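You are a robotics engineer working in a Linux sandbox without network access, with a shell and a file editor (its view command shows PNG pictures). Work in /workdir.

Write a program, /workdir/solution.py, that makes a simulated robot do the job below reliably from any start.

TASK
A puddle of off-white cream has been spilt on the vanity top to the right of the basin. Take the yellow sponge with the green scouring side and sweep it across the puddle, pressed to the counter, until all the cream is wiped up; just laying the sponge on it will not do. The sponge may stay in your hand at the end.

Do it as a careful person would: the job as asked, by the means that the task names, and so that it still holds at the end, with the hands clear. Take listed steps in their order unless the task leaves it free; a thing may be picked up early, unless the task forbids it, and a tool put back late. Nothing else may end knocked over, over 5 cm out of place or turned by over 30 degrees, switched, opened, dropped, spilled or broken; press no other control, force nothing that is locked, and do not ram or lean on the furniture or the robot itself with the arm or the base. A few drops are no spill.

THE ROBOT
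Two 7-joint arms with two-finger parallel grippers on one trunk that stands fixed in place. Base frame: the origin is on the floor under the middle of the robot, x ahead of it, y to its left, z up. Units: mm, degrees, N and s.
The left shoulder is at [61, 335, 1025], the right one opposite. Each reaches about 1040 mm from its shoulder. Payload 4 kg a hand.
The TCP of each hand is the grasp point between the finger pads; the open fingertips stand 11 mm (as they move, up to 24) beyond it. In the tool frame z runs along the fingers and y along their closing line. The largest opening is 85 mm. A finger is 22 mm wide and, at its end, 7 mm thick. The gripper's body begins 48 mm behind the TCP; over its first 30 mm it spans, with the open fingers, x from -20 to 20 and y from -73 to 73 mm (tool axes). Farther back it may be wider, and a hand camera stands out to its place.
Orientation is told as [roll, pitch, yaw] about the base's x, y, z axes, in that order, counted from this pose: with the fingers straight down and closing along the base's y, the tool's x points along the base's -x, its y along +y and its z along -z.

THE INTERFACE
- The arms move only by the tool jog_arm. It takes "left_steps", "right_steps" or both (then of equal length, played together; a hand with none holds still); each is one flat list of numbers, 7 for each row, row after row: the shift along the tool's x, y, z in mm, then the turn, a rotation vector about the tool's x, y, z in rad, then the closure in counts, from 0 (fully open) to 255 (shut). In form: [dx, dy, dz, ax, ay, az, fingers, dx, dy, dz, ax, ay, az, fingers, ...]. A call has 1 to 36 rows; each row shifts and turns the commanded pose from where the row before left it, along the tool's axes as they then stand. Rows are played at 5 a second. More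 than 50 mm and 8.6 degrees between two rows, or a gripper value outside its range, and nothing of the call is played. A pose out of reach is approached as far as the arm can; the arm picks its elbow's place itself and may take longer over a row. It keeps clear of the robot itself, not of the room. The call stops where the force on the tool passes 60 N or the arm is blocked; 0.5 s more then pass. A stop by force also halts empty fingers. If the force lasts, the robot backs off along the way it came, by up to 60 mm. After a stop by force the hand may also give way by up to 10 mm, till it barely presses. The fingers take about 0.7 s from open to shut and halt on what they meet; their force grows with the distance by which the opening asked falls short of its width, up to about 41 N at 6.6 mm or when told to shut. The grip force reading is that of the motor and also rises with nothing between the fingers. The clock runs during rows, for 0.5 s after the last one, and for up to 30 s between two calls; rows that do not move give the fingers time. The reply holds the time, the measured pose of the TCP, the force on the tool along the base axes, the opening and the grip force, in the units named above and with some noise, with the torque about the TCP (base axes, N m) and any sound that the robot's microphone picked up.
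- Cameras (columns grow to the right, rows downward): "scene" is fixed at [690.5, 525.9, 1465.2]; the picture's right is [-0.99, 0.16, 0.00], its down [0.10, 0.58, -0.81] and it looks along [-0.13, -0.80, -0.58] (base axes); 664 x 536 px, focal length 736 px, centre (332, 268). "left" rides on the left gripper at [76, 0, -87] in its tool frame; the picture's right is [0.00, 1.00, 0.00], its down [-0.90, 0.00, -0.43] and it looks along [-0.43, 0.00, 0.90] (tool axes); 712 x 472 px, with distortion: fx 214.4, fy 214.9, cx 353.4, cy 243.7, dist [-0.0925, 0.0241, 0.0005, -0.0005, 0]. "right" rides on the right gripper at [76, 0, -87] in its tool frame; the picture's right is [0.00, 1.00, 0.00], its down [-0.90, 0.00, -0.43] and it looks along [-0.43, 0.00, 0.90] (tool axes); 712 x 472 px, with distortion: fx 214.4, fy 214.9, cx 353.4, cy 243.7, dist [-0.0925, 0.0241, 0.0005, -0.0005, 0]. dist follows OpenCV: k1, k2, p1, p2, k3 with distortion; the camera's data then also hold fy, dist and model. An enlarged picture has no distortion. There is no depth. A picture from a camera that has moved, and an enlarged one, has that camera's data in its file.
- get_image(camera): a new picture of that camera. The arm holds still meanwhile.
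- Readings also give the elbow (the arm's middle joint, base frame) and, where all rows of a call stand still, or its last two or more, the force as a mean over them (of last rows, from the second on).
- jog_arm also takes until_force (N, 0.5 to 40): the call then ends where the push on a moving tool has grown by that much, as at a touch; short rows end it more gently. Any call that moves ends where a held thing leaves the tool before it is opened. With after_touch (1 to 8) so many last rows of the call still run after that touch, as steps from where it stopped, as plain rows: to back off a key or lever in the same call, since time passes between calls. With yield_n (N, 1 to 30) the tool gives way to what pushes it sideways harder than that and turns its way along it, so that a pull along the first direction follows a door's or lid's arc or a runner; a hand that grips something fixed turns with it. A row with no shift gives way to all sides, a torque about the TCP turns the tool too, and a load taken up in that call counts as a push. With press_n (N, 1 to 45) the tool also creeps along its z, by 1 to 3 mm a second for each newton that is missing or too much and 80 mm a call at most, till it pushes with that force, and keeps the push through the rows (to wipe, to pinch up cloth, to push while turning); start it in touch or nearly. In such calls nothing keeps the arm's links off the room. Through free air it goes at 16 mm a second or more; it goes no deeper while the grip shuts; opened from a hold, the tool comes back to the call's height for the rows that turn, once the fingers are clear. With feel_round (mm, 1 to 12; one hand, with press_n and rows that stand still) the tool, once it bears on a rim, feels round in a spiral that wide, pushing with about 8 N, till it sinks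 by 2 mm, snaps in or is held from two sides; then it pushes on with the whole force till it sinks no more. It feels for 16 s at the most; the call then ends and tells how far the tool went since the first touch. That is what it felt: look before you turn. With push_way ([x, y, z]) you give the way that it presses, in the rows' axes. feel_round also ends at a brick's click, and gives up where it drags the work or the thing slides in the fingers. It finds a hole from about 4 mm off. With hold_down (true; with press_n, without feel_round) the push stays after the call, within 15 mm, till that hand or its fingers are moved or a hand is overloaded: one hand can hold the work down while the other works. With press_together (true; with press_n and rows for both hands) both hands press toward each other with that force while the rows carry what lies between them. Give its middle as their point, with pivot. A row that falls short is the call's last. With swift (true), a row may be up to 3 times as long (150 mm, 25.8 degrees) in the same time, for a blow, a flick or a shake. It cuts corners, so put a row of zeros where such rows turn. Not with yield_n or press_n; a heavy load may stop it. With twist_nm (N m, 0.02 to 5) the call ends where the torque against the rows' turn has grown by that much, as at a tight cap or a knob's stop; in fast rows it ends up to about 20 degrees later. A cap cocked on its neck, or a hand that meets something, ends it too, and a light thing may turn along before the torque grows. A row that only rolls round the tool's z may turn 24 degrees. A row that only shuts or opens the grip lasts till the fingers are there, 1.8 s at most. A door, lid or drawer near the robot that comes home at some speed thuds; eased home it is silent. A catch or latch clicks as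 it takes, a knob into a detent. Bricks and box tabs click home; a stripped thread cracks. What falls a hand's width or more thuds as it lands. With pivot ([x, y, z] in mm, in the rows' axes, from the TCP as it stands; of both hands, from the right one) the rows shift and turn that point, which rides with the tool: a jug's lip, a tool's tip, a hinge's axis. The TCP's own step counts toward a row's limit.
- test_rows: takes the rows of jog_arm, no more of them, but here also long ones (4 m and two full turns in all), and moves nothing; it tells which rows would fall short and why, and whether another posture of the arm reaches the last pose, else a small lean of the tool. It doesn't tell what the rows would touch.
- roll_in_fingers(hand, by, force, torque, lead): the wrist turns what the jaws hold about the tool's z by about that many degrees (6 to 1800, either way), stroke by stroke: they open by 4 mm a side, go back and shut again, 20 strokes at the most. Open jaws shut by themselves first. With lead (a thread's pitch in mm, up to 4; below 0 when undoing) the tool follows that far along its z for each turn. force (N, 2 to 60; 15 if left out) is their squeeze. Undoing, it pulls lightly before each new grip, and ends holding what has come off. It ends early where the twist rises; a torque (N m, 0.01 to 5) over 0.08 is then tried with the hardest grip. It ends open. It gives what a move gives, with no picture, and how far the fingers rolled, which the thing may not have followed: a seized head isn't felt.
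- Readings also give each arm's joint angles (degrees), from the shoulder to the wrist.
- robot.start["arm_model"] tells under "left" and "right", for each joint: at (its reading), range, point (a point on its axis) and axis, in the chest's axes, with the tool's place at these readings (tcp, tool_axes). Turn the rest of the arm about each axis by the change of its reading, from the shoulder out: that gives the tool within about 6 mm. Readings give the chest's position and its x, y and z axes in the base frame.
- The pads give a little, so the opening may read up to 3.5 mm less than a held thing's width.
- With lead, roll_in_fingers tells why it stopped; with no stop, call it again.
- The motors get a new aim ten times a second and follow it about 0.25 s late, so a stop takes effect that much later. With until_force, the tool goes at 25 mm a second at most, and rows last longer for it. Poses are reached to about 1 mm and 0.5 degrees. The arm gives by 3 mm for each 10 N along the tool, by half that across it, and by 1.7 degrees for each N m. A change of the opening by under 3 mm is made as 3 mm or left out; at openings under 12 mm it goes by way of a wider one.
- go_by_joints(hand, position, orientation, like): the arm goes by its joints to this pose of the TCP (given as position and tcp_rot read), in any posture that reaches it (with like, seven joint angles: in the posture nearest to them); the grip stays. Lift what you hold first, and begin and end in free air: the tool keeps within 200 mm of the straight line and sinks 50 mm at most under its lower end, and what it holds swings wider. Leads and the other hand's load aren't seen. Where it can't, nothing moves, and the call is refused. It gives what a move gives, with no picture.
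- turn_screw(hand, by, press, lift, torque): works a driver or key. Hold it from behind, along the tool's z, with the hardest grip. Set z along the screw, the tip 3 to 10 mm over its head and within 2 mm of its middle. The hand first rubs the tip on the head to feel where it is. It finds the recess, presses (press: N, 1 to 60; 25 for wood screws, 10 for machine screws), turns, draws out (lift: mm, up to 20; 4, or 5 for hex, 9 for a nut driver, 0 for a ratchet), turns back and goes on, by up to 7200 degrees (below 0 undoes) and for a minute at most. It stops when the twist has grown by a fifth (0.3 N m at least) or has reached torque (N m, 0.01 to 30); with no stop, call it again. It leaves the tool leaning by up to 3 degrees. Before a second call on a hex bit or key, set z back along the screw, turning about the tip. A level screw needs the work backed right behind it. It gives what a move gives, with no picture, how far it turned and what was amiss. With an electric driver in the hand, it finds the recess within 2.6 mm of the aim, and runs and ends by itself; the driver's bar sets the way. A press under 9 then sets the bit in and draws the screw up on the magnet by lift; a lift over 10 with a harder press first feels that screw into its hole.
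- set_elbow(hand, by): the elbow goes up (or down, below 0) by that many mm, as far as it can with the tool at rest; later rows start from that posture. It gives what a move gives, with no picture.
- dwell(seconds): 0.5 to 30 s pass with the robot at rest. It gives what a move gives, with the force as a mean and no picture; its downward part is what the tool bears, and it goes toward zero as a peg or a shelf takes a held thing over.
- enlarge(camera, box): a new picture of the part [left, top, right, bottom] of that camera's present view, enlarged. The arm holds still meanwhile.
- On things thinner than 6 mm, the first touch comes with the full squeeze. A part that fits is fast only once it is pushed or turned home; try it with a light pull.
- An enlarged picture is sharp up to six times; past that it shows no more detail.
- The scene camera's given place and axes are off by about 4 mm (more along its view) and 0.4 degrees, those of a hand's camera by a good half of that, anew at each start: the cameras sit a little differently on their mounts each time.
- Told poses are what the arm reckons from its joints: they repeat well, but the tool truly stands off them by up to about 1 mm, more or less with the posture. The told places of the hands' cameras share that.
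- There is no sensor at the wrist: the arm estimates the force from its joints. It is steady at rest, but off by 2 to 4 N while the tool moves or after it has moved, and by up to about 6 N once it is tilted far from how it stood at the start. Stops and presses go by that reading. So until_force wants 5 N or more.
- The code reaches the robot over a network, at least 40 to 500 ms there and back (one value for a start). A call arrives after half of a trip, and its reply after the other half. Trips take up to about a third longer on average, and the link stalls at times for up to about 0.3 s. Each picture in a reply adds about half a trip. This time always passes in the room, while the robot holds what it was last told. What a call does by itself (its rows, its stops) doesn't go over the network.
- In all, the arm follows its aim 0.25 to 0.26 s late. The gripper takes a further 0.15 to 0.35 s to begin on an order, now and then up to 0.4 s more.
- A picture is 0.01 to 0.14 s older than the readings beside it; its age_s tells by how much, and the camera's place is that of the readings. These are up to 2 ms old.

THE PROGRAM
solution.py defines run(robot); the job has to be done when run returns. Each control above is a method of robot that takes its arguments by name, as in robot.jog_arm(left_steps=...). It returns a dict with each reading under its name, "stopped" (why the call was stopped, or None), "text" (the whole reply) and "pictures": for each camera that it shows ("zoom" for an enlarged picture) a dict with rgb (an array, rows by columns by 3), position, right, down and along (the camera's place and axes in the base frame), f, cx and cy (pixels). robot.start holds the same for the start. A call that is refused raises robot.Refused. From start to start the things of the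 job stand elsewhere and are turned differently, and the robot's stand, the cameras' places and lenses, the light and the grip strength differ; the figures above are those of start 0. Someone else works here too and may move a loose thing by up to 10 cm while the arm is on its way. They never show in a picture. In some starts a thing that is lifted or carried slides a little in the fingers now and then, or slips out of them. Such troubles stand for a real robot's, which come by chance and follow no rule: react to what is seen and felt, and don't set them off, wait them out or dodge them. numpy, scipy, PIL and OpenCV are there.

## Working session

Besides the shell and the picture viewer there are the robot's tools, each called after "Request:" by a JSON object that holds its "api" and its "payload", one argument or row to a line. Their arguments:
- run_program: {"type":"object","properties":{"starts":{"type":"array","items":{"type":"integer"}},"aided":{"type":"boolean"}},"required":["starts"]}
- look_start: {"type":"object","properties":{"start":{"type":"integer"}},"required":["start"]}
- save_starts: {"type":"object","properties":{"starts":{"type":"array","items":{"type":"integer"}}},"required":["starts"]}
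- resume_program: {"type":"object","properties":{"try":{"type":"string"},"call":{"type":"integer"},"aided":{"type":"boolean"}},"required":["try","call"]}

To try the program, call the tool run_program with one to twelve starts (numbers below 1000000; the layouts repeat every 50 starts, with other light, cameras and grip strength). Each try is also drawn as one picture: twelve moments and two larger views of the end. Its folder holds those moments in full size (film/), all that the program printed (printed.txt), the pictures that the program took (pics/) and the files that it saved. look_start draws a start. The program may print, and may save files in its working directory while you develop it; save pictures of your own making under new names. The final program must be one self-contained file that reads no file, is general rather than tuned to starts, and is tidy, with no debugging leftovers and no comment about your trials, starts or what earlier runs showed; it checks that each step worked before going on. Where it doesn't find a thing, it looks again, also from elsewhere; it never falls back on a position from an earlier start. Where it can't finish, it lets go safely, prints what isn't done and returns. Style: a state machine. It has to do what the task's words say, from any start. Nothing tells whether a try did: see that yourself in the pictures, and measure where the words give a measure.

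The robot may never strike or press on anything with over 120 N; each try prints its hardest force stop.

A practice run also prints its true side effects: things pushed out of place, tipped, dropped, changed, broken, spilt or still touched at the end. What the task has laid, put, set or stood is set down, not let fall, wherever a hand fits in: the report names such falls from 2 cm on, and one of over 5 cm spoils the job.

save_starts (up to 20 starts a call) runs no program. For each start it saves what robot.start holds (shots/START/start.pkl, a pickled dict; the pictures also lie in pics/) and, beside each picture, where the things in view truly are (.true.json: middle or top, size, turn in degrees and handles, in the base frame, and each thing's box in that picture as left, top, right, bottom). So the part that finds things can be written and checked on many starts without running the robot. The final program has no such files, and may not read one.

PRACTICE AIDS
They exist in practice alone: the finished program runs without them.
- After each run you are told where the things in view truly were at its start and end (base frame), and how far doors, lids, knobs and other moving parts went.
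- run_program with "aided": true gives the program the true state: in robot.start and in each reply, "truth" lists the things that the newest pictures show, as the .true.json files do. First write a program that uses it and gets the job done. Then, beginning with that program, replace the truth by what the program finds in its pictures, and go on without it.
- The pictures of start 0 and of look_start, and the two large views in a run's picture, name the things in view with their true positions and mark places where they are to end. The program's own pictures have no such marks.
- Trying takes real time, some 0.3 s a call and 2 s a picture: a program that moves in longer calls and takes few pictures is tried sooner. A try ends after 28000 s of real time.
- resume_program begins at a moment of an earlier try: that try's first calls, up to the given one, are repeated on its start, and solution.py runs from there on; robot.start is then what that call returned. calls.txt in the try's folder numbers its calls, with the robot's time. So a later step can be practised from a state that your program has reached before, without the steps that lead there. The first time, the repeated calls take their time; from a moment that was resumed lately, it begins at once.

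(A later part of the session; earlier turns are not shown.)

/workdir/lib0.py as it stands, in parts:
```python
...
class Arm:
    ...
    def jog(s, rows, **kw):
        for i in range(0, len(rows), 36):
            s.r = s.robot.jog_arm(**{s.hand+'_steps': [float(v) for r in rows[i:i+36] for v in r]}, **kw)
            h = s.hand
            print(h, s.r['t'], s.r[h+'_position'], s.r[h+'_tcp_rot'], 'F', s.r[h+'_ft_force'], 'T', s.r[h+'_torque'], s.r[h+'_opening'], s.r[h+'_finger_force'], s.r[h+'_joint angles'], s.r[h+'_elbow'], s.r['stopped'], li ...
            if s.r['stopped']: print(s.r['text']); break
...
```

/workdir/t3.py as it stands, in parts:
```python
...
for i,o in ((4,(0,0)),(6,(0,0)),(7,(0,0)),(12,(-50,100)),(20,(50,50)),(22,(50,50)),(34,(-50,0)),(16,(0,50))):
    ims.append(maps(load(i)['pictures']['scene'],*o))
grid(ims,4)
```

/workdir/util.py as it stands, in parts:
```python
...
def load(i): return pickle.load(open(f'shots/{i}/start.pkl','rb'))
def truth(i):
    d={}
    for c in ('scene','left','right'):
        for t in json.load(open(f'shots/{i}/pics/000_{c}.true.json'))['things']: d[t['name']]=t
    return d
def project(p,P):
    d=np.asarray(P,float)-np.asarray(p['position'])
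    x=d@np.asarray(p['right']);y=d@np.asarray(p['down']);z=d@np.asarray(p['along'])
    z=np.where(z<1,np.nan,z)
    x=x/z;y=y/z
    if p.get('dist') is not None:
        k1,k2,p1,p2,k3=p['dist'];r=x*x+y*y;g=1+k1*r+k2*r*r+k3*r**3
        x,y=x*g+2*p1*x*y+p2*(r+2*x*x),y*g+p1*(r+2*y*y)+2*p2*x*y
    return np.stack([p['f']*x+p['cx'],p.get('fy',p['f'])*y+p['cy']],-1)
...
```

View /workdir/m0.png

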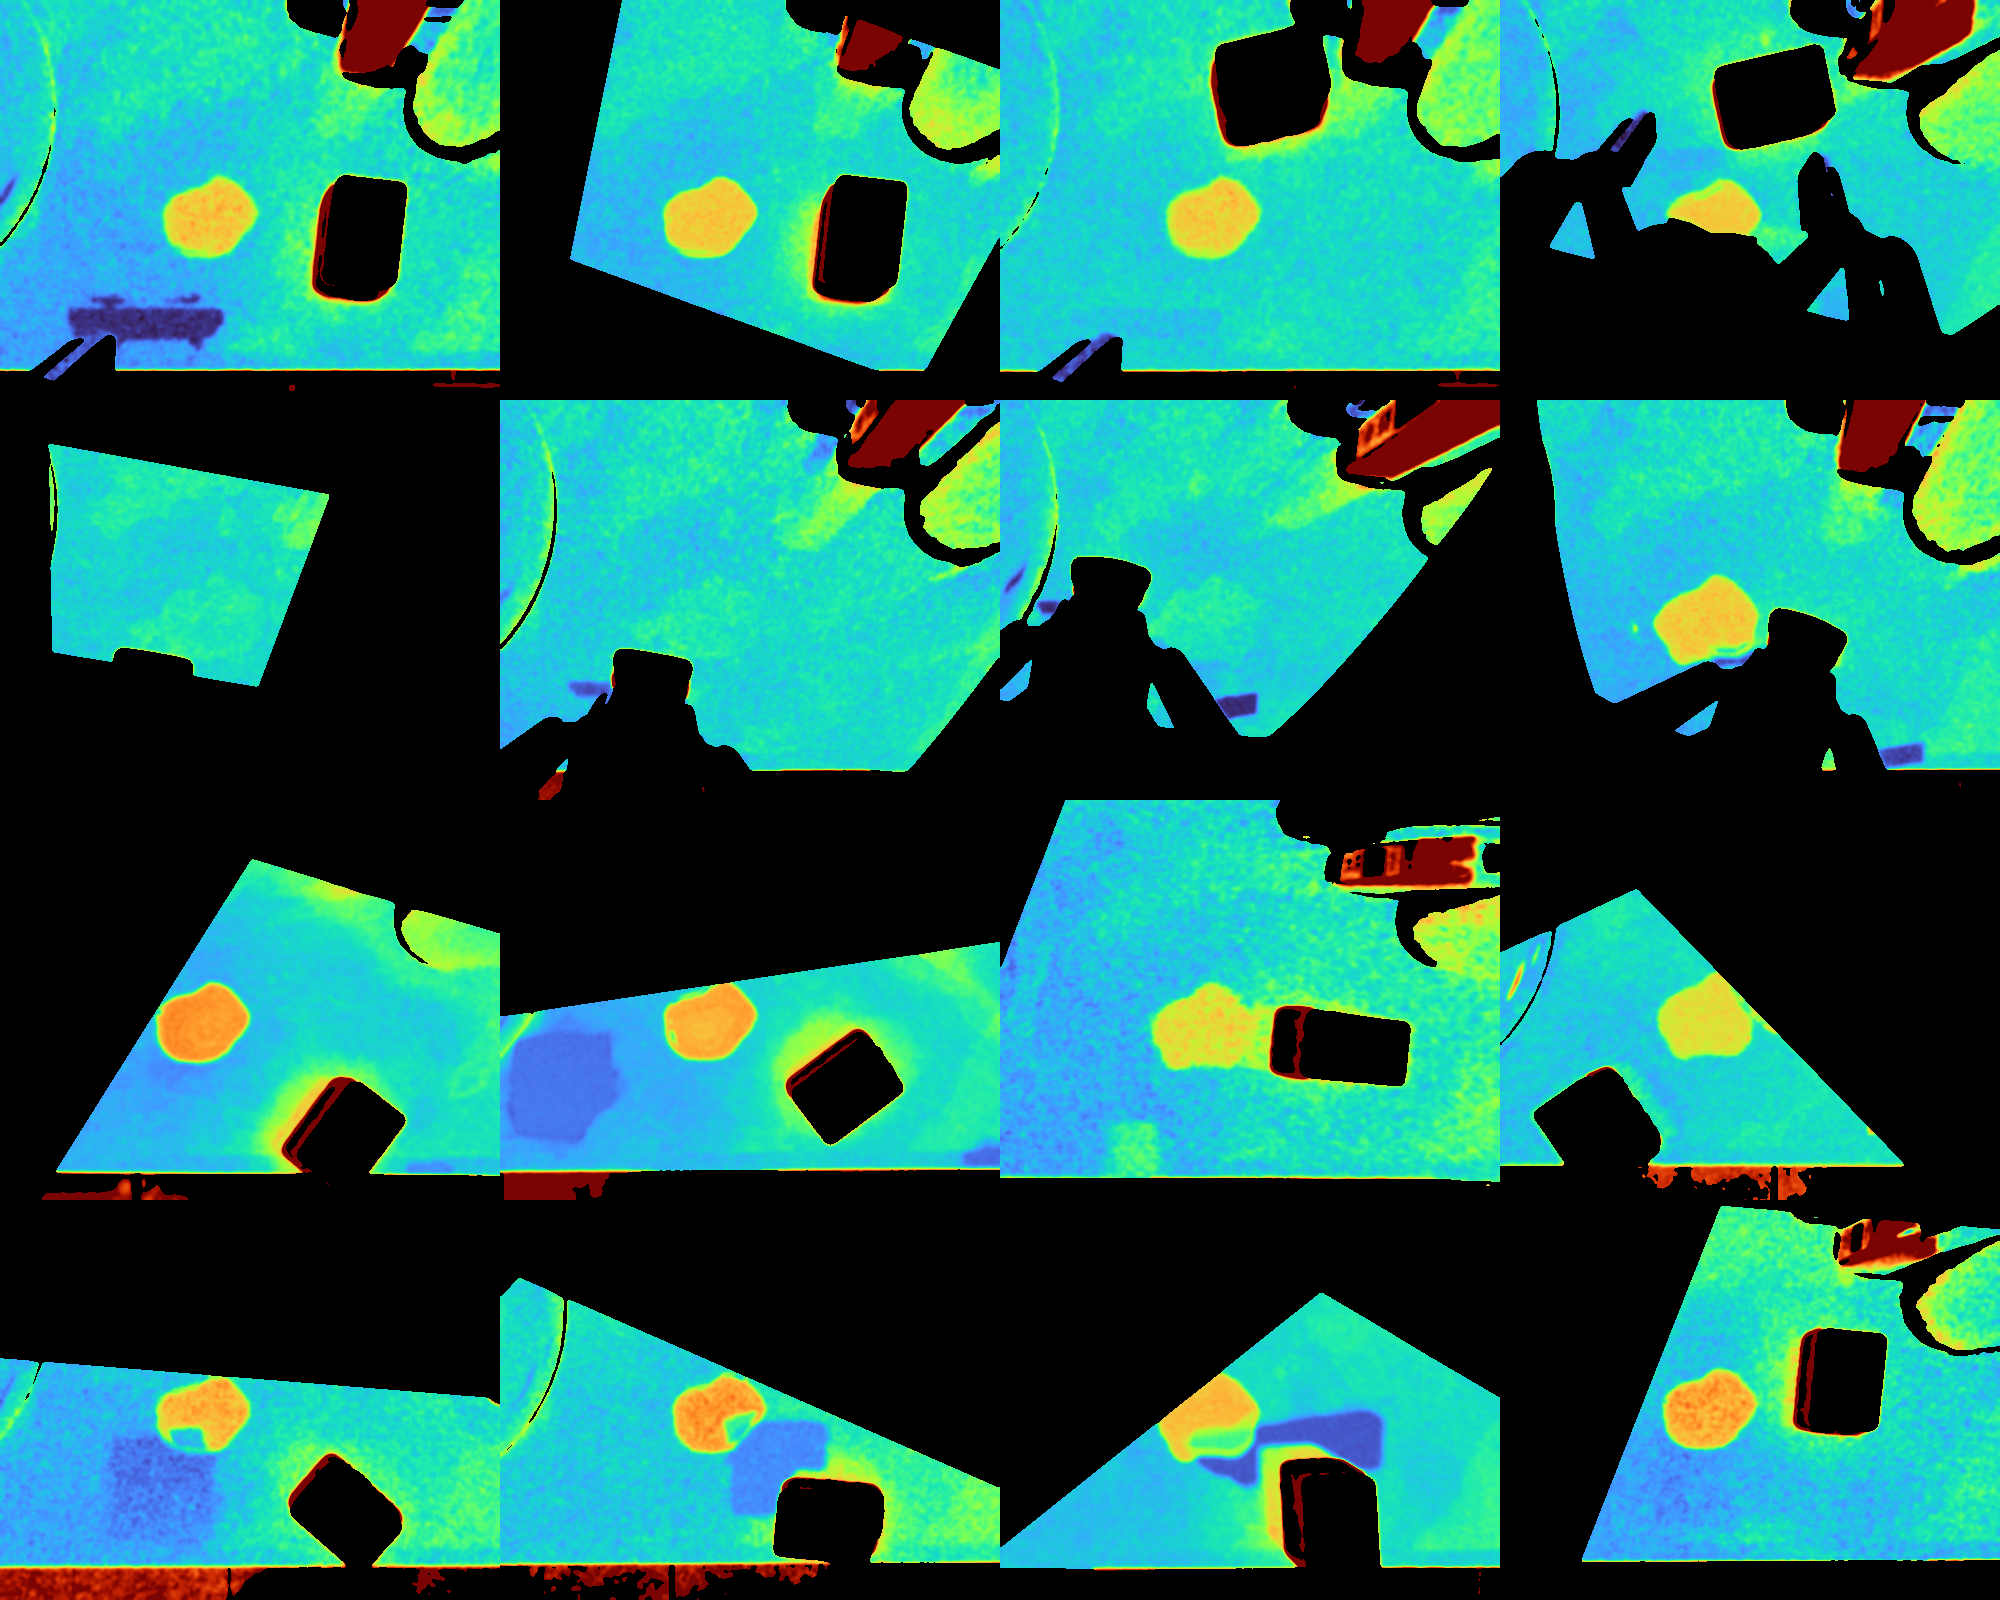

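```bash
cd /workdir; cat > solution.py <<'E'
"""Wipe a puddle of cream off the vanity top with the sponge.

The left hand does the work. It leans forward with its camera on top, because
the counter lies beyond the reach of a hand that points straight down.
Units are mm, degrees and N; places are in the base frame. A heading is the
level direction in which the leaning fingers point.
"""
from dataclasses import dataclass

import cv2
import numpy as np
from scipy import ndimage
from scipy.optimize import least_squares
from scipy.spatial.transform import Rotation

# The sponge, and its green pad as the cameras see it.
SPONGE_HEIGHT = 31.0
PAD_LENGTH, PAD_WIDTH, PAD_THICKNESS, PAD_CORNER = 93.0, 62.5, 5.0, 7.3

# The gripper: closures in counts, and how far a half-shut finger ends beyond the TCP.
OPEN, HOLD, PRONGS = 0, 135, 146
FINGER_END, FINGER_HALF_WIDTH = 22.5, 11.0
HOLD_FORCE = 2.0
GRIP_CLEARANCE = 12.0      # fingertips over the counter as they take the sponge
MIN_CLEARANCE = 3.0        # ... and at the least while they press it down

REACH_RESERVE = 16.0
LOOK_TILT, TURN_TILT = 40.0, 55.0
CARRY_LIFT = 16.0
WIPE_FORCE, MIN_WIPE_FORCE = 8.0, 4.0
LANE_SPACING, LANE_INSET, RUN_UP = 36.0, 18.0, 16.0

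# Cream is yellower than the counter, as log(sqrt(red * green) / blue), by at least this.
CREAM_TINT, SPOT_TINT = 0.023, 0.019

UP = np.array([0.0, 0.0, 1.0])
FINGERS_DOWN = np.diag([-1.0, 1.0, -1.0])


class Unfinished(Exception):
    """The job cannot go on; the message tells why."""


# ---------------------------------------------------------------- geometry

def way(heading):
    return np.array([np.cos(np.radians(heading)), np.sin(np.radians(heading))])


def fold(angle):
    """The same line's angle, within -90 to 90 degrees."""
    return (angle + 90.0) % 180.0 - 90.0


@dataclass
class Pose:
    position: np.ndarray
    axes: np.ndarray

    @staticmethod
    def leaning(place, z, heading, tilt):
        ahead = np.append(way(heading), 0.0)
        sin, cos = np.sin(np.radians(tilt)), np.cos(np.radians(tilt))
        x_axis, z_axis = cos * ahead + sin * UP, sin * ahead - cos * UP
        return Pose(np.append(place, z), np.column_stack([x_axis, np.cross(z_axis, x_axis), z_axis]))

    def raised(self, by):
        return Pose(self.position + by * UP, self.axes)

    def backed(self, by):
        return Pose(self.position - by * self.axes[:, 2], self.axes)


def fingertip_offset(tilt):
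    """How far the lowest edge of a leaning finger lies ahead of the TCP, and under it."""
    sin, cos = np.sin(np.radians(tilt)), np.cos(np.radians(tilt))
    return FINGER_END * sin - FINGER_HALF_WIDTH * cos, FINGER_END * cos + FINGER_HALF_WIDTH * sin


# ---------------------------------------------------------------- cameras

def lens(picture):
    matrix = np.array([[picture["f"], 0.0, picture["cx"]],
                       [0.0, picture.get("fy", picture["f"]), picture["cy"]],
                       [0.0, 0.0, 1.0]])
    axes = np.array([picture["right"], picture["down"], picture["along"]], float)
    dist = picture.get("dist")
    return matrix, np.zeros(5) if dist is None else np.array(dist, float), axes


def to_pixels(picture, points):
    matrix, (k1, k2, p1, p2, k3), axes = lens(picture)
    seen = (points - np.asarray(picture["position"], float)) @ axes.T
    depth = np.maximum(seen[..., 2], 1.0)
    x, y = seen[..., 0] / depth, seen[..., 1] / depth
    r2 = x * x + y * y
    gain = 1 + r2 * (k1 + r2 * (k2 + r2 * k3))
    u = x * gain + 2 * p1 * x * y + p2 * (r2 + 2 * x * x)
    v = y * gain + 2 * p2 * x * y + p1 * (r2 + 2 * y * y)
    return np.stack([u, v], axis=-1) * matrix.diagonal()[:2] + matrix[:2, 2]


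def to_rays(picture, pixels):
    matrix, dist, axes = lens(picture)
    flat = cv2.undistortPointsIter(np.asarray(pixels, float).reshape(-1, 1, 2), matrix, dist,
                                   None, None, (cv2.TERM_CRITERIA_COUNT, 30, 0)).reshape(-1, 2)
    return np.column_stack([flat, np.ones(len(flat))]) @ axes


def on_level(picture, rays, z):
    eye = np.asarray(picture["position"], float)
    return eye[:2] + rays[:, :2] * ((z - eye[2]) / rays[:, 2:])


def blobs(mask, least):
    labels, _ = ndimage.label(mask)
    sizes = np.bincount(labels.ravel())
    return [labels == k for k in range(1, len(sizes)) if sizes[k] >= least]


def grown(mask, by):
    return ndimage.distance_transform_edt(~mask) <= by if mask.any() else mask


# ---------------------------------------------------------------- finding the sponge

@dataclass
class Sponge:
    middle: np.ndarray
    top: float
    angle: float

    def is_near(self, other, shift, turn):
        return (np.linalg.norm(self.middle - other.middle) < shift
                and abs(fold(self.angle - other.angle)) < turn)


def green_mask(rgb):
    red, green, blue = cv2.split(cv2.GaussianBlur(rgb.astype(np.float32), (0, 0), 0.7))
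    mask = (green - red > 0.19 * green + 2) & (green - blue > 0.11 * green + 2)
    return ndimage.binary_fill_holes(ndimage.binary_opening(mask))


def outline(mask):
    row, column = np.nonzero(mask[:, 1:] != mask[:, :-1])
    upright = np.column_stack([column + 1.0, row + 0.5])
    row, column = np.nonzero(mask[1:] != mask[:-1])
    return np.vstack([upright, np.column_stack([column + 0.5, row + 1.0])])


def pad_gaps(picture, rays, sponge):
    """By how much each ray misses the rim of the green pad; below 0 it hits the pad."""
    axes = np.array([way(sponge.angle), way(sponge.angle + 90)])
    core = np.array([PAD_LENGTH, PAD_WIDTH]) / 2 - PAD_CORNER
    gaps = []
    for z in (sponge.top - 1, sponge.top - PAD_THICKNESS):
        beyond = np.abs((on_level(picture, rays, z) - sponge.middle) @ axes.T) - core
        gaps.append(np.linalg.norm(np.maximum(beyond, 0), axis=1) + np.minimum(beyond.max(axis=1), 0))
    return np.min(gaps, axis=0) - PAD_CORNER


def fit_sponge(picture, mask):
    """Fit the pad to a green patch; its apparent size gives the height. None if it is no pad."""
    rays = to_rays(picture, outline(mask))
    if rays[:, 2].max() > -0.2:
        return None
    eye_z = picture["position"][2]
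    _, sides, _ = cv2.minAreaRect(on_level(picture, rays, eye_z - 1000).astype(np.float32))
    top = eye_z - 1000 * (PAD_LENGTH + PAD_WIDTH) / sum(sides)
    middle, sides, angle = cv2.minAreaRect(on_level(picture, rays, top).astype(np.float32))
    guess = [*middle, top, angle + (90 if sides[1] > sides[0] else 0)]
    fit = least_squares(lambda v: pad_gaps(picture, rays, Sponge(v[:2], v[2], v[3])), guess, loss="cauchy")
    return Sponge(fit.x[:2], fit.x[2], fit.x[3]) if np.mean(np.abs(fit.fun) < 2.0) > 0.7 else None


def find_sponge(picture, counter=None):
    for mask in sorted(blobs(green_mask(picture["rgb"]), 200), key=np.sum, reverse=True):
        sponge = fit_sponge(picture, mask)
        if sponge and (counter is None or abs(sponge.top - SPONGE_HEIGHT - counter) < 40):
            return sponge
    return None


def green_between_fingers(picture, pose):
    """Whether the hand's camera sees the pad all across the middle of the jaws."""
    points = [pose.position + pose.axes @ [0.0, y, z] for y in (-12, 0, 12) for z in (-8, 4, 16)]
    column, row = to_pixels(picture, np.array(points)).astype(int).T
    return green_mask(picture["rgb"])[row, column].mean() > 0.6


# ---------------------------------------------------------------- finding the cream

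class CounterMap:
    """A picture laid flat on a square of the counter, with how yellow each place is."""

    def __init__(self, picture, middle, z, half_size, cell):
        steps = np.arange(-half_size, half_size + cell, cell)
        self.cell = cell
        self.places = np.stack(np.meshgrid(middle[0] + steps, middle[1] + steps, indexing="ij"), axis=-1)
        points = np.dstack([self.places, np.full(self.places.shape[:2], z)])
        pixels = np.clip(to_pixels(picture, points) - 0.5, -9, 9999).astype(np.float32)
        rgb = cv2.GaussianBlur(picture["rgb"].astype(np.float32), (0, 0), 0.8)
        flat = cv2.remap(rgb, pixels[..., 0], pixels[..., 1], cv2.INTER_LINEAR)
        red, green, blue = cv2.split(np.log(cv2.GaussianBlur(flat, (0, 0), 1.3) + 1))

        light = np.exp((red + green + blue) / 3)
        self.light = light / np.percentile(light, 75)
        tint = (red + green) / 2 - blue
        tint -= np.median(tint[self.light > 0.8])
        things = (self.light < 0.62) | (np.abs(tint) > 0.12)
        self.bare = ~grown(things, 3 / cell)
        self.near_sponge = grown(green_mask(flat) | (tint > 0.4), 20 / cell)
        self.tint = tint - self.local_median(tint, 220)

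    def local_median(self, values, window):
        """The median of the bare counter round each place."""
        stride = max(1, round(window / 15 / self.cell))
        coarse = np.where(self.bare, values, 0.0)[::stride, ::stride].astype(np.float32)
        return cv2.resize(ndimage.median_filter(coarse, 15), values.shape[::-1])

    def puddle(self):
        """The outline of the biggest cream-coloured patch that plain counter surrounds, or None."""
        cream = self.bare & ~self.near_sponge & (self.tint > CREAM_TINT) & (self.light > 0.72)
        cream = ndimage.binary_opening(cream, iterations=round(4 / self.cell))
        plain = self.bare & (self.tint < 0.6 * CREAM_TINT) & (self.light > 0.75)
        for patch in sorted(blobs(cream, 500 / self.cell ** 2), key=np.sum, reverse=True):
            ring = grown(patch, 16 / self.cell) & ~grown(patch, 6 / self.cell)
            if plain[ring].mean() > 0.5 and np.median(self.tint[patch]) < 4 * CREAM_TINT:
                return cv2.convexHull(self.places[patch].astype(np.float32))[:, 0].astype(float)
        return None

    def leftovers(self, area):
        """The places within an area (a mask of this map) that carry cream, down to single drops."""
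        spots = self.tint - self.local_median(self.tint, 40) > SPOT_TINT
        cream = area & self.bare & ~self.near_sponge & (spots | (self.tint > CREAM_TINT))
        return [self.places[patch] for patch in blobs(cream, 5 / self.cell ** 2)]


def middle_of(places):
    return (places.min(axis=0) + places.max(axis=0)) / 2


# ---------------------------------------------------------------- the arm

class Arm:
    """Straight moves of one hand between poses in the base frame."""

    def __init__(self, robot, side):
        self.robot, self.side = robot, side
        self.reply = robot.start
        self.aim = self.measured()
        self.closure = OPEN
        model = robot.start["arm_model"][side]
        shoulder, elbow, wrist = np.array(model["point"])[[1, 3, 5]]
        self.shoulder = robot.start["chest position"] + shoulder @ np.array(robot.start["chest axes"])
        self.arm_length = np.linalg.norm(elbow - shoulder) + np.linalg.norm(wrist - elbow)
        self.hand_length = np.linalg.norm(model["tcp"] - wrist)

    def reading(self, name):
        return self.reply[f"{self.side}_{name}"]

    def measured(self):
        turn = Rotation.from_euler("xyz", self.reading("tcp_rot"), degrees=True)
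        return Pose(np.array(self.reading("position")), turn.as_matrix() @ FINGERS_DOWN)

    def upward_force(self):
        return self.reading("ft_force")[2]

    def heading_to(self, place):
        x, y = place - self.shoulder[:2]
        return np.degrees(np.arctan2(y, x))

    def reaches(self, pose):
        wrist = pose.backed(self.hand_length).position
        return np.linalg.norm(wrist - self.shoulder) < self.arm_length - REACH_RESERVE

    def play(self, rows, **options):
        """Play the rows; False if the robot stopped them."""
        for first in range(0, len(rows), 36):
            steps = [float(value) for row in rows[first:first + 36] for value in (*row, self.closure)]
            self.reply = self.robot.jog_arm(**{f"{self.side}_steps": steps}, **options)
            if self.reply["stopped"]:
                self.aim = self.measured()
                return False
        return True

    def follow(self, *poses, step=30.0, turn=7.0, **options):
        """Lead the aim through the poses, by at most step mm and turn degrees a row."""
        rows = []
        for pose in poses:
            shift = pose.position - self.aim.position
            swing = Rotation.from_matrix(self.aim.axes.T @ pose.axes).as_rotvec()
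            count = int(max(np.linalg.norm(shift) / step, np.degrees(np.linalg.norm(swing)) / turn)) + 1
            for k in range(count):
                axes = self.aim.axes @ Rotation.from_rotvec(swing * k / count).as_matrix()
                rows.append([*(shift @ axes / count), *(swing / count)])
            self.aim = pose
        return self.play(rows, **options)

    def travel(self, *poses, **pace):
        """Go through free air and make sure of having arrived."""
        goal = poses[-1]
        for _ in range(3):
            if not self.follow(*poses, **pace):
                raise Unfinished(f"the {self.side} arm was stopped ({self.reply['stopped']})")
            here = self.measured()
            swing = Rotation.from_matrix(here.axes.T @ goal.axes).magnitude()
            if np.linalg.norm(here.position - goal.position) < 4.0 and np.degrees(swing) < 2.0:
                return
            self.reply = self.robot.dwell(seconds=0.5)
            self.aim, poses = self.measured(), (goal,)
        raise Unfinished(f"the {self.side} arm does not get to where it has to be")

    def set_fingers(self, closure):
        self.closure = closure
        self.play([np.zeros(6)] * 4)

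    def picture(self):
        return self.robot.get_image(camera=self.side)["pictures"][self.side]

    def close_up(self, place, z, radius):
        """An enlarged picture of a round piece of the counter."""
        whole = self.picture()
        rim = np.array([[*(place + radius * way(angle)), z] for angle in range(0, 360, 30)])
        pixels = np.clip(to_pixels(whole, rim), 0, whole["rgb"].shape[1::-1])
        box = [int(value) for value in (*pixels.min(axis=0), *pixels.max(axis=0))]
        return self.robot.enlarge(camera=self.side, box=box)["pictures"]["zoom"]


# ---------------------------------------------------------------- the job

@dataclass
class Grasp:
    pose: Pose
    heading: float
    tilt: float


class Job:
    """A state machine: each state is a method that returns the next one, or None when done."""

    def __init__(self, robot):
        self.robot = robot
        self.arm = Arm(robot, "left")
        self.counter = None     # height of the counter
        self.sponge = None      # where the sponge was seen last
        self.grasp = None       # how it is to be taken, or is held
        self.puddle = None      # outline of the puddle as it was found
        self.cream = None       # places that still have to be wiped
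        self.holding = False
        self.visits = {}

    def run(self):
        limits = {self.locate_sponge: 8, self.approach: 24, self.turn_sponge: 5, self.take_sponge: 10, self.wipe: 7}
        state = self.make_room
        try:
            while state:
                self.visits[state] = self.visits.get(state, 0) + 1
                if self.visits[state] > limits.get(state, 10):
                    raise Unfinished(f"too many attempts to {state.__name__.replace('_', ' ')}")
                state = state()
            print("Done: the cream is wiped up and the sponge lies on the counter.")
        except (Unfinished, self.robot.Refused) as reason:
            self.withdraw()
            print(f"Not done: the cream has not been seen to be all wiped up, since {reason}.")

    # ---- states

    def make_room(self):
        """Park the right hand before its shoulder, and turn the left hand's camera forward."""
        idle = Arm(self.robot, "right")
        parked = idle.shoulder + [320.0, 0.0, 135.0]
        idle.follow(Pose.leaning(parked[:2], parked[2], 160.0, 0.0))
        lookout = self.lookouts()[0]
        halfway = (self.arm.aim.position + lookout.position) / 2
        self.arm.travel(Pose.leaning(halfway[:2], halfway[2], -100.0, 10.0), lookout)
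        return self.locate_sponge

    def locate_sponge(self):
        for picture in self.overviews():
            self.sponge = find_sponge(picture, self.counter)
            if self.sponge:
                if self.counter is None:
                    self.counter = self.sponge.top - SPONGE_HEIGHT
                return self.locate_cream if self.cream is None else self.approach
        raise Unfinished("the sponge is not to be found lying green side up")

    def locate_cream(self):
        """Pick the puddle out in an overview, then confirm and outline it from close by."""
        for picture in self.overviews():
            rough = CounterMap(picture, self.sponge.middle, self.counter, 400.0, 2.0).puddle()
            if rough is None:
                continue
            for view in self.close_views(middle_of(rough)):
                outline_seen = view.puddle()
                if outline_seen is not None:
                    self.puddle = self.cream = outline_seen
                    return self.approach
        raise Unfinished("no puddle is to be found")

    def approach(self):
        """Hover by the sponge and look at it afresh, until it is where the plan has it."""
        self.grasp = self.plan_grasp()
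        if self.grasp:
            self.hop(self.grasp.pose.raised(20.0).backed(65.0))
        else:
            heading = self.arm.heading_to(self.sponge.middle)
            self.hop(Pose.leaning(self.sponge.middle - 65.0 * way(heading), self.sponge.top + 70.0, heading, 50.0))
        seen = find_sponge(self.arm.picture(), self.counter)
        if seen is None:
            return self.locate_sponge
        in_place = seen.is_near(self.sponge, 15.0, 6.0)
        self.sponge = seen
        if not in_place:
            return self.approach
        self.counter = seen.top - SPONGE_HEIGHT
        planned, self.grasp = self.grasp, self.plan_grasp()
        if self.grasp is None:
            return self.turn_sponge
        return self.take_sponge if planned and abs(planned.heading - self.grasp.heading) < 25.0 else self.approach

    def turn_sponge(self):
        """Set two fingertips on the pad and twist the sponge till its length points at the shoulder."""
        sponge = self.sponge
        outward = self.arm.heading_to(sponge.middle)
        ahead, below = fingertip_offset(TURN_TILT)

        def prongs(heading):
            return Pose.leaning(sponge.middle - ahead * way(heading), sponge.top + below, heading, TURN_TILT)

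        span = max((a for a in range(34) if self.arm.reaches(prongs(outward + a))), default=0)
        if span < 5:
            raise Unfinished("the sponge lies out of reach")
        half = np.clip(fold(outward - sponge.angle) / 2, -span, span)
        arc = [prongs(heading) for heading in np.linspace(outward - half, outward + half, 9)]
        self.arm.closure = PRONGS
        self.arm.travel(arc[0].raised(20.0))
        if self.arm.follow(arc[0].raised(-11.0), step=6.0, until_force=15.0):
            self.arm.follow(*(pose.raised(-11.0) for pose in arc[1:]), turn=3.0)
            self.sponge = Sponge(sponge.middle, sponge.top, sponge.angle + 2 * half)
        self.arm.follow(self.arm.aim.raised(45.0), step=10.0)
        self.arm.set_fingers(OPEN)
        return self.approach

    def take_sponge(self):
        pose = self.grasp.pose
        self.arm.travel(pose.raised(28.0), step=15.0)
        if self.arm.follow(pose, step=6.0, until_force=12.0) and green_between_fingers(self.arm.picture(), pose):
            self.arm.set_fingers(HOLD)
            self.holding = True
            self.arm.follow(pose.raised(CARRY_LIFT), step=6.0)
            if self.grips_sponge():
                return self.wipe
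        self.release()
        return self.approach

    def wipe(self):
        """Sweep the pressed sponge broadside over the cream, lane by lane."""
        strokes = self.plan_strokes()
        start = strokes[0][0]
        self.arm.follow(start.raised(CARRY_LIFT), step=20.0, turn=5.0)
        if not self.grips_sponge():
            self.release()
            return self.locate_sponge
        self.arm.follow(start.raised(6.0), step=5.0)
        unloaded = self.arm.upward_force()
        depth = 6.0
        for begin, end in strokes:
            depth = self.press(begin, depth, unloaded)
            if depth is None or not self.arm.follow(end.raised(-depth), step=10.0) or not self.grips_sponge():
                self.release()
                return self.locate_sponge
        self.release()
        return self.inspect

    def inspect(self):
        """Look from two sides for cream that is left."""
        middle = middle_of(self.puddle)
        radius = np.linalg.norm(self.puddle - middle, axis=1).max() + 45.0
        left = []
        for view in self.close_views(middle):
            left += view.leftovers(np.linalg.norm(view.places - middle, axis=-1) < radius)
        if not left:
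            return None
        self.cream = np.vstack(left)
        return self.locate_sponge

    # ---- looking

    def lookouts(self):
        x, y, z = self.arm.shoulder
        return [Pose.leaning([x + ahead, y + aside], z + 95.0, heading, LOOK_TILT)
                for ahead, aside, heading in ((450.0, -270.0, -12.0), (430.0, -120.0, -25.0), (420.0, -380.0, -15.0))]

    def overviews(self):
        """Pictures of the whole work place, from one viewpoint after another."""
        for lookout in self.lookouts():
            self.hop(lookout)
            yield self.arm.picture()
            yield self.robot.get_image(camera="scene")["pictures"]["scene"]

    def close_views(self, place):
        """Maps of the counter round a place, from two sides, since glare may hide a part."""
        for swing in (10.0, -22.0):
            heading = self.arm.heading_to(place) + swing
            self.hop(Pose.leaning(place - 130.0 * way(heading), self.counter + 135.0, heading, LOOK_TILT))
            yield CounterMap(self.arm.close_up(place, self.counter, 115.0), place, self.counter, 130.0, 0.7)

    def grips_sponge(self):
        return self.arm.reading("finger_force") > HOLD_FORCE

    # ---- planning

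    def plan_grasp(self):
        """The least strained grasp across the sponge's width that the arm reaches, or None."""
        sponge = self.sponge
        outward = self.arm.heading_to(sponge.middle)
        lengthwise = outward + fold(sponge.angle - outward)
        toward_outward = np.sign(outward - lengthwise)
        for skew, tilt, short in ((0, 45, 0), (6, 45, 0), (6, 50, 0), (12, 50, 5), (12, 55, 12), (5, 55, 22)):
            heading = lengthwise + toward_outward * min(skew, abs(outward - lengthwise))
            z = self.counter + GRIP_CLEARANCE + fingertip_offset(tilt)[1]
            pose = Pose.leaning(sponge.middle - short * way(lengthwise), z, heading, tilt)
            if self.arm.reaches(pose.raised(28.0)) and self.arm.reaches(pose.raised(20.0).backed(65.0)):
                return Grasp(pose, heading, tilt)
        return None

    def plan_strokes(self):
        """Pairs of poses, with the sponge just resting: from bare counter over the cream to bare counter.

        The last stroke ends to the right, away from the basin, where the sponge is left.
        """
        heading = self.arm.heading_to(middle_of(self.puddle)) / 2
        ahead, leftward = way(heading), way(heading + 90)
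        near, far = np.min(self.cream @ ahead), np.max(self.cream @ ahead)
        spread = max((far - near) / 2 - LANE_INSET, 8.0)
        offsets = np.linspace(spread, -spread, int(2 * spread / LANE_SPACING) + 2)
        lanes = [0.0, *(offset for offset in offsets if abs(offset) > 4.0), 0.0]

        extent = np.vstack([self.puddle, self.cream]) @ leftward
        margin = PAD_WIDTH / 2 + RUN_UP
        ends = [extent.min() - margin, extent.max() + margin]
        side = int(self.sponge.middle @ leftward > np.mean(ends))
        if (side + len(lanes)) % 2:
            lanes.append(0.0)
        behind = (self.sponge.middle - self.grasp.pose.position[:2]) @ way(self.grasp.heading)

        def pose(lane, across):
            place = ((near + far) / 2 + lane - behind) * ahead + across * leftward
            return Pose.leaning(place, self.grasp.pose.position[2], heading, self.grasp.tilt)

        strokes = []
        for number, lane in enumerate(lanes, 1):
            run_out = 25.0 if number == len(lanes) else 0.0
            strokes.append((pose(lane, ends[side]), pose(lane, ends[1 - side] - run_out)))
            side = 1 - side
        if not all(self.arm.reaches(end) for stroke in strokes for end in stroke):
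            raise Unfinished("the cream lies out of reach")
        return strokes

    # ---- moving

    def hop(self, goal):
        """Move the empty hand, rising first so that it passes over the sponge."""
        here = self.arm.aim
        if np.linalg.norm(goal.position - here.position) < 1.0 and np.allclose(goal.axes, here.axes, atol=0.01):
            return
        rise = 0.0 if self.counter is None else self.counter + SPONGE_HEIGHT + 55.0 - here.position[2]
        self.arm.travel(*([here.raised(rise)] if rise > 0 else []), goal)

    def press(self, resting, depth, unloaded):
        """Aim ever deeper under the resting pose till the sponge is pressed down.

        Returns that depth, or None if the fingers would meet the counter first.
        """
        lowest = self.counter + MIN_CLEARANCE + fingertip_offset(self.grasp.tilt)[1]
        while self.arm.follow(resting.raised(-depth), step=8.0):
            push = self.arm.upward_force() - unloaded
            if push >= WIPE_FORCE:
                return depth
            if self.arm.measured().position[2] < lowest + 1.0 or depth > 26.0:
                return depth if push >= MIN_WIPE_FORCE else None
            depth += np.clip(WIPE_FORCE - push, 2.0, 5.0)
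        return None

    def release(self):
        """Bring a held sponge to rest on the counter, open the fingers and lift them clear."""
        if self.holding:
            self.arm.follow(self.arm.aim.raised(self.grasp.pose.position[2] - self.arm.aim.position[2]), step=5.0)
        self.arm.set_fingers(OPEN)
        self.holding = False
        self.arm.follow(self.arm.aim.raised(35.0), self.arm.aim.raised(45.0).backed(25.0), step=12.0)

    def withdraw(self):
        try:
            self.release()
        except self.robot.Refused as reason:
            print(f"The hand could not be withdrawn: {reason}.")


def run(robot):
    Job(robot).run()
E
cp solution.py main.py
cat > dev_tail.py <<'E'

# ---- dev logging
np.set_printoptions(precision=1, suppress=True)
def _wrap():
    play = Arm.play
    def p(self, rows, **o):
        ok = play(self, rows, **o); r = self.reading
        print(f"   {self.side[0]} t{self.reply['t']} n{len(rows)} aim{self.aim.position} at{r('position')} {r('tcp_rot')} F{r('ft_force')} op{r('opening')} ff{r('finger_force')} j{np.round(r('joint angles'))}", self.reply['stopped'] or '', [l for l in self.reply['text'].split('\n') if ':' not in l or 'sound' in l or 'short' in l] or '')
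        return ok
    Arm.play = p
    for n in ('make_room','locate_sponge','locate_cream','approach','turn_sponge','take_sponge','wipe','inspect'):
        def w(f, n=n):
            def g(self):
                print('STATE', n); nxt = f(self)
                s = self.sponge
                print('  ->', s and (s.middle, round(s.top,1), round(fold(s.angle),1)), 'counter', self.counter and round(self.counter,1), 'grasp', self.grasp and (round(self.grasp.heading), self.grasp.tilt), 'cream', None if self.cream is None else (self.cream.min(0), self.cream.max(0)))
                return nxt
            g.__name__ = n; return g
        setattr(Job, n, w(getattr(Job, n)))
_wrap()
E
cat > t4.py <<'E'
from util import *; import main as S, time
np.set_printoptions(precision=1,suppress=True)
for i in range(35):
    p=load(i)['pictures']['scene'];s=S.find_sponge(p);t=time.time()
    h=S.CounterMap(p,s.middle,880,400.,2.).puddle()
    print(i,s.middle-truth(i)['sponge']['centre'][:2],round(s.top),None if h is None else (S.middle_of(h),np.ptp(h,axis=0)),round(time.time()-t,2))
for r,n in (('003_start0','survey'),('003_start0','survey_zoom'),('006_start14','survey')):
    p=pickle.load(open(f'runs/{r}/{n}.pkl','rb'));s=S.find_sponge(p);h=S.CounterMap(p,s.middle,880,400.,2.).puddle();print(s,S.middle_of(h),np.ptp(h,axis=0))
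E
python3 t4.py; cat main.py dev_tail.py > solution.py
```

```text
0 [2.3 0.9] 907 (array([783.3,  41.9]), array([72., 88.])) 0.07
1 [-7.6 -5.3] 908 (array([825.4,  86.7]), array([74., 88.])) 0.05
2 [1.6 0. ] 908 (array([782.6,  90. ]), array([82., 94.])) 0.04
3 [-6.7 -1.3] 903 (array([721.3,  86.7]), array([62., 76.])) 0.06
4 [-5.5  5.7] 904 (array([575.5, -14.3]), array([ 98., 200.])) 0.05
5 [ -8.3 -31.1] 891 (array([829.7,  25.9]), array([78., 90.])) 0.04
6 [-0.3  2.3] 912 (array([585.7, 167.3]), array([ 88., 128.])) 0.04
7 [-5.5 20.5] 922 (array([774.5,  44.5]), array([ 82., 106.])) 0.04
8 [-0.9 -7.8] 904 (array([841.1,  91.2]), array([114., 100.])) 0.04
9 [-1.7  3.1] 908 (array([779.3, 145.1]), array([76., 90.])) 0.05
10 [1.5 7.4] 919 (array([783.5, 139.4]), array([82., 94.])) 0.05
11 [2.4 2.1] 908 (array([579.4, 182.1]), array([100., 154.])) 0.05
12 [3.3 3.9] 908 (array([726.3, 148.9]), array([62., 82.])) 0.05
13 [11.1 -3.3] 901 (array([839.1,  95.7]), array([84., 96.])) 0.04
14 [ 3.2 -7.6] 910 (array([834.2, 134.4]), array([74., 88.])) 0.04
15 [-0.7 -0.4] 904 (array([832.3,  44.6]), array([78., 90.])) 0.05
16 [11.1 -3.8] 903 (array([790.1,  90.2]), array([76., 88.])) 0.05
17 [1.5 1.4] 917 (array([ 646.5, -410.6]), array([114.,  92.])) 0.05
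18 [  3.4 -10. ] 904 (array([595.4, 206. ]), array([ 80., 328.])) 0.06
19 [-4.3  4.6] 913 (array([771.7,  89.6]), array([66., 84.])) 0.05
20 [4.  7.3] 912 (array([ 647. , -123.7]), array([ 68., 102.])) 0.04
21 [ 7.5 -0.3] 917 (array([597.5, 151.7]), array([66., 86.])) 0.06
22 [ 6.2 -7.3] 911 (array([829.2,  93.7]), array([62., 66.])) 0.05
23 [-3.8  3.6] 907 (array([729.2, 141.6]), array([78., 88.])) 0.04
24 [2.  5.1] 903 (array([785. ,  93.1]), array([82., 92.])) 0.04
25 [0.2 3.2] 916 (array([729.2,  91.2]), array([74., 88.])) 0.05
26 [-2.1 -0.9] 912 (array([724.9, 140.1]), array([78., 88.])) 0.05
27 [ 1.8 -3.2] 901 (array([574.8, 115.8]), array([118., 220.])) 0.05
28 [-5.8 -2.6] 923 (array([725.2,  96.4]), array([84., 94.])) 0.04
29 [ 9.1 -1.9] 905 (array([740.1,  41.1]), array([74., 88.])) 0.04
30 [ 5.9 -2.5] 910 (array([ 685.9, -416.5]), array([ 66., 100.])) 0.05
31 [2.3 2.9] 906 (array([734.3,  43.9]), array([72., 82.])) 0.06
32 [-2.8 -6. ] 910 (array([572.2, 128. ]), array([114., 198.])) 0.04
33 [-6.5 -2.2] 900 (array([826.5,  87.8]), array([70., 80.])) 0.05
34 [4.  1.9] 914 (array([ 631. , -399.1]), array([64., 70.])) 0.05
Sponge(middle=array([ 753.3, -101.4]), top=np.float64(909.7465706995532), angle=np.float64(173.57110099791785)) [783.3  40.6] [76. 88.]
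Sponge(middle=array([749.9, -98.1]), top=np.float64(915.8611016639938), angle=np.float64(173.52771891644502)) [ 686.9 -113.1] [122. 262.]
Sponge(middle=array([955.4,  82.3]), top=np.float64(904.2012642591422), angle=np.float64(103.02709691704658)) [833.4 136.3] [76. 88.]
```

```bash
cd /workdir; python3 - <<'E'
s=open('main.py').read()
s=s.replace('''        self.light = light / np.percentile(light, 75)
        tint = (red + green) / 2 - blue
        tint -= np.median(tint[self.light > 0.8])
        things = (self.light < 0.62) | (np.abs(tint) > 0.12)
        self.bare = ~grown(things, 3 / cell)
''','''        central = (np.linalg.norm(self.places - middle, axis=-1) < 160.0) & (light > 2)
        self.light = light / np.percentile(light[central], 75)
        tint = (red + green) / 2 - blue
        tint -= np.median(tint[central & (self.light > 0.9)])
        things = (self.light < 0.68) | (np.abs(tint) > 0.12)
        self.bare = ~grown(things, 3 / cell)
''')
s=s.replace('''        plain = self.bare & (self.tint < 0.6 * CREAM_TINT) & (self.light > 0.75)
        for patch in sorted(blobs(cream, 500 / self.cell ** 2), key=np.sum, reverse=True):
            ring = grown(patch, 16 / self.cell) & ~grown(patch, 6 / self.cell)
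            if plain[ring].mean() > 0.5 and np.median(self.tint[patch]) < 4 * CREAM_TINT:
                return cv2.convexHull(self.places[patch].astype(np.float32))[:, 0].astype(float)
        return None
''','''        plain = self.bare & (self.tint < 0.6 * CREAM_TINT) & (self.light > 0.8)
        for patch in sorted(blobs(cream, 500 / self.cell ** 2), key=np.sum, reverse=True):
            ring = grown(patch, 16 / self.cell) & ~grown(patch, 6 / self.cell)
            creamy = 1.2 * CREAM_TINT < np.median(self.tint[patch]) < 4 * CREAM_TINT
            if creamy and np.median(self.light[patch]) > 0.8 and plain[ring].mean() > 0.5:
                return cv2.convexHull(self.places[patch].astype(np.float32))[:, 0].astype(float)
        return None
''')
s=s.replace("(self.tint > CREAM_TINT) & (self.light > 0.72)","(self.tint > CREAM_TINT)")
open('main.py','w').write(s)
E
python3 t4.py | cut -c1-150; cat main.py dev_tail.py > solution.py
```

```text
0 [2.3 0.9] 907 (array([783.3,  41.9]), array([76., 88.])) 0.05
1 [-7.6 -5.3] 908 (array([825.4,  86.7]), array([74., 88.])) 0.05
2 [1.6 0. ] 908 (array([782.6,  90. ]), array([82., 94.])) 0.05
3 [-6.7 -1.3] 903 (array([726.3,  90.7]), array([72., 84.])) 0.05
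4 [-5.5  5.7] 904 (array([777.5,  46.7]), array([78., 90.])) 0.05
5 [ -8.3 -31.1] 891 (array([829.7,  25.9]), array([78., 90.])) 0.05
6 [-0.3  2.3] 912 (array([777.7,  40.3]), array([72., 90.])) 0.05
7 [-5.5 20.5] 922 (array([774.5,  44.5]), array([ 82., 106.])) 0.05
8 [-0.9 -7.8] 904 (array([844.1,  90.2]), array([120., 102.])) 0.05
9 [-1.7  3.1] 908 (array([778.3, 144.1]), array([82., 92.])) 0.05
10 [1.5 7.4] 919 (array([783.5, 140.4]), array([82., 96.])) 0.05
11 [2.4 2.1] 908 (array([778.4, 132.1]), array([66., 66.])) 0.05
12 [3.3 3.9] 908 (array([734.3, 142.9]), array([82., 94.])) 0.05
13 [11.1 -3.3] 901 (array([839.1,  95.7]), array([84., 96.])) 0.05
14 [ 3.2 -7.6] 910 (array([834.2, 134.4]), array([74., 88.])) 0.05
15 [-0.7 -0.4] 904 (array([832.3,  44.6]), array([78., 90.])) 0.05
16 [11.1 -3.8] 903 (array([791.1,  89.2]), array([78., 90.])) 0.05
17 [1.5 1.4] 917 (array([732.5,  39.4]), array([82., 92.])) 0.05
18 [  3.4 -10. ] 904 (array([786.4, 133. ]), array([74., 86.])) 0.05
19 [-4.3  4.6] 913 (array([776.7,  91.6]), array([76., 88.])) 0.05
20 [4.  7.3] 912 (array([836. ,  97.3]), array([70., 88.])) 0.04
21 [ 7.5 -0.3] 917 (array([782.5,  75.7]), array([60., 62.])) 0.05
22 [ 6.2 -7.3] 911 (array([835.2,  81.7]), array([74., 90.])) 0.05
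23 [-3.8  3.6] 907 (array([729.2, 141.6]), array([78., 88.])) 0.05
24 [2.  5.1] 903 (array([786. ,  91.1]), array([84., 96.])) 0.05
25 [0.2 3.2] 916 (array([729.2,  91.2]), array([74., 88.])) 0.05
26 [-2.1 -0.9] 912 (array([724.9, 140.1]), array([78., 96.])) 0.05
27 [ 1.8 -3.2] 901 (array([785.8,  44.8]), array([76., 90.])) 0.05
28 [-5.8 -2.6] 923 (array([725.2,  96.4]), array([84., 94.])) 0.04
29 [ 9.1 -1.9] 905 (array([740.1,  41.1]), array([74., 88.])) 0.05
30 [ 5.9 -2.5] 910 (array([786.9,  29.5]), array([76., 76.])) 0.05
31 [2.3 2.9] 906 (array([734.3,  46.9]), array([72., 88.])) 0.05
32 [-2.8 -6. ] 910 (array([779.2,  35. ]), array([76., 88.])) 0.05
33 [-6.5 -2.2] 900 (array([827.5,  89.8]), array([72., 84.])) 0.05
34 [4.  1.9] 914 (array([733. ,  41.9]), array([84., 96.])) 0.05
Sponge(middle=array([ 753.3, -101.4]), top=np.float64(909.7465706995532), angle=np.float64(173.57110099791785)) [783.3  40.6] [76. 88.]
Sponge(middle=array([749.9, -98.1]), top=np.float64(915.8611016639938), angle=np.float64(173.52771891644502)) [783.9  40.9] [76. 90.]
Sponge(middle=array([955.4,  82.3]), top=np.float64(904.2012642591422), angle=np.float64(103.02709691704658)) [833.4 136.3] [76. 88.]
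```

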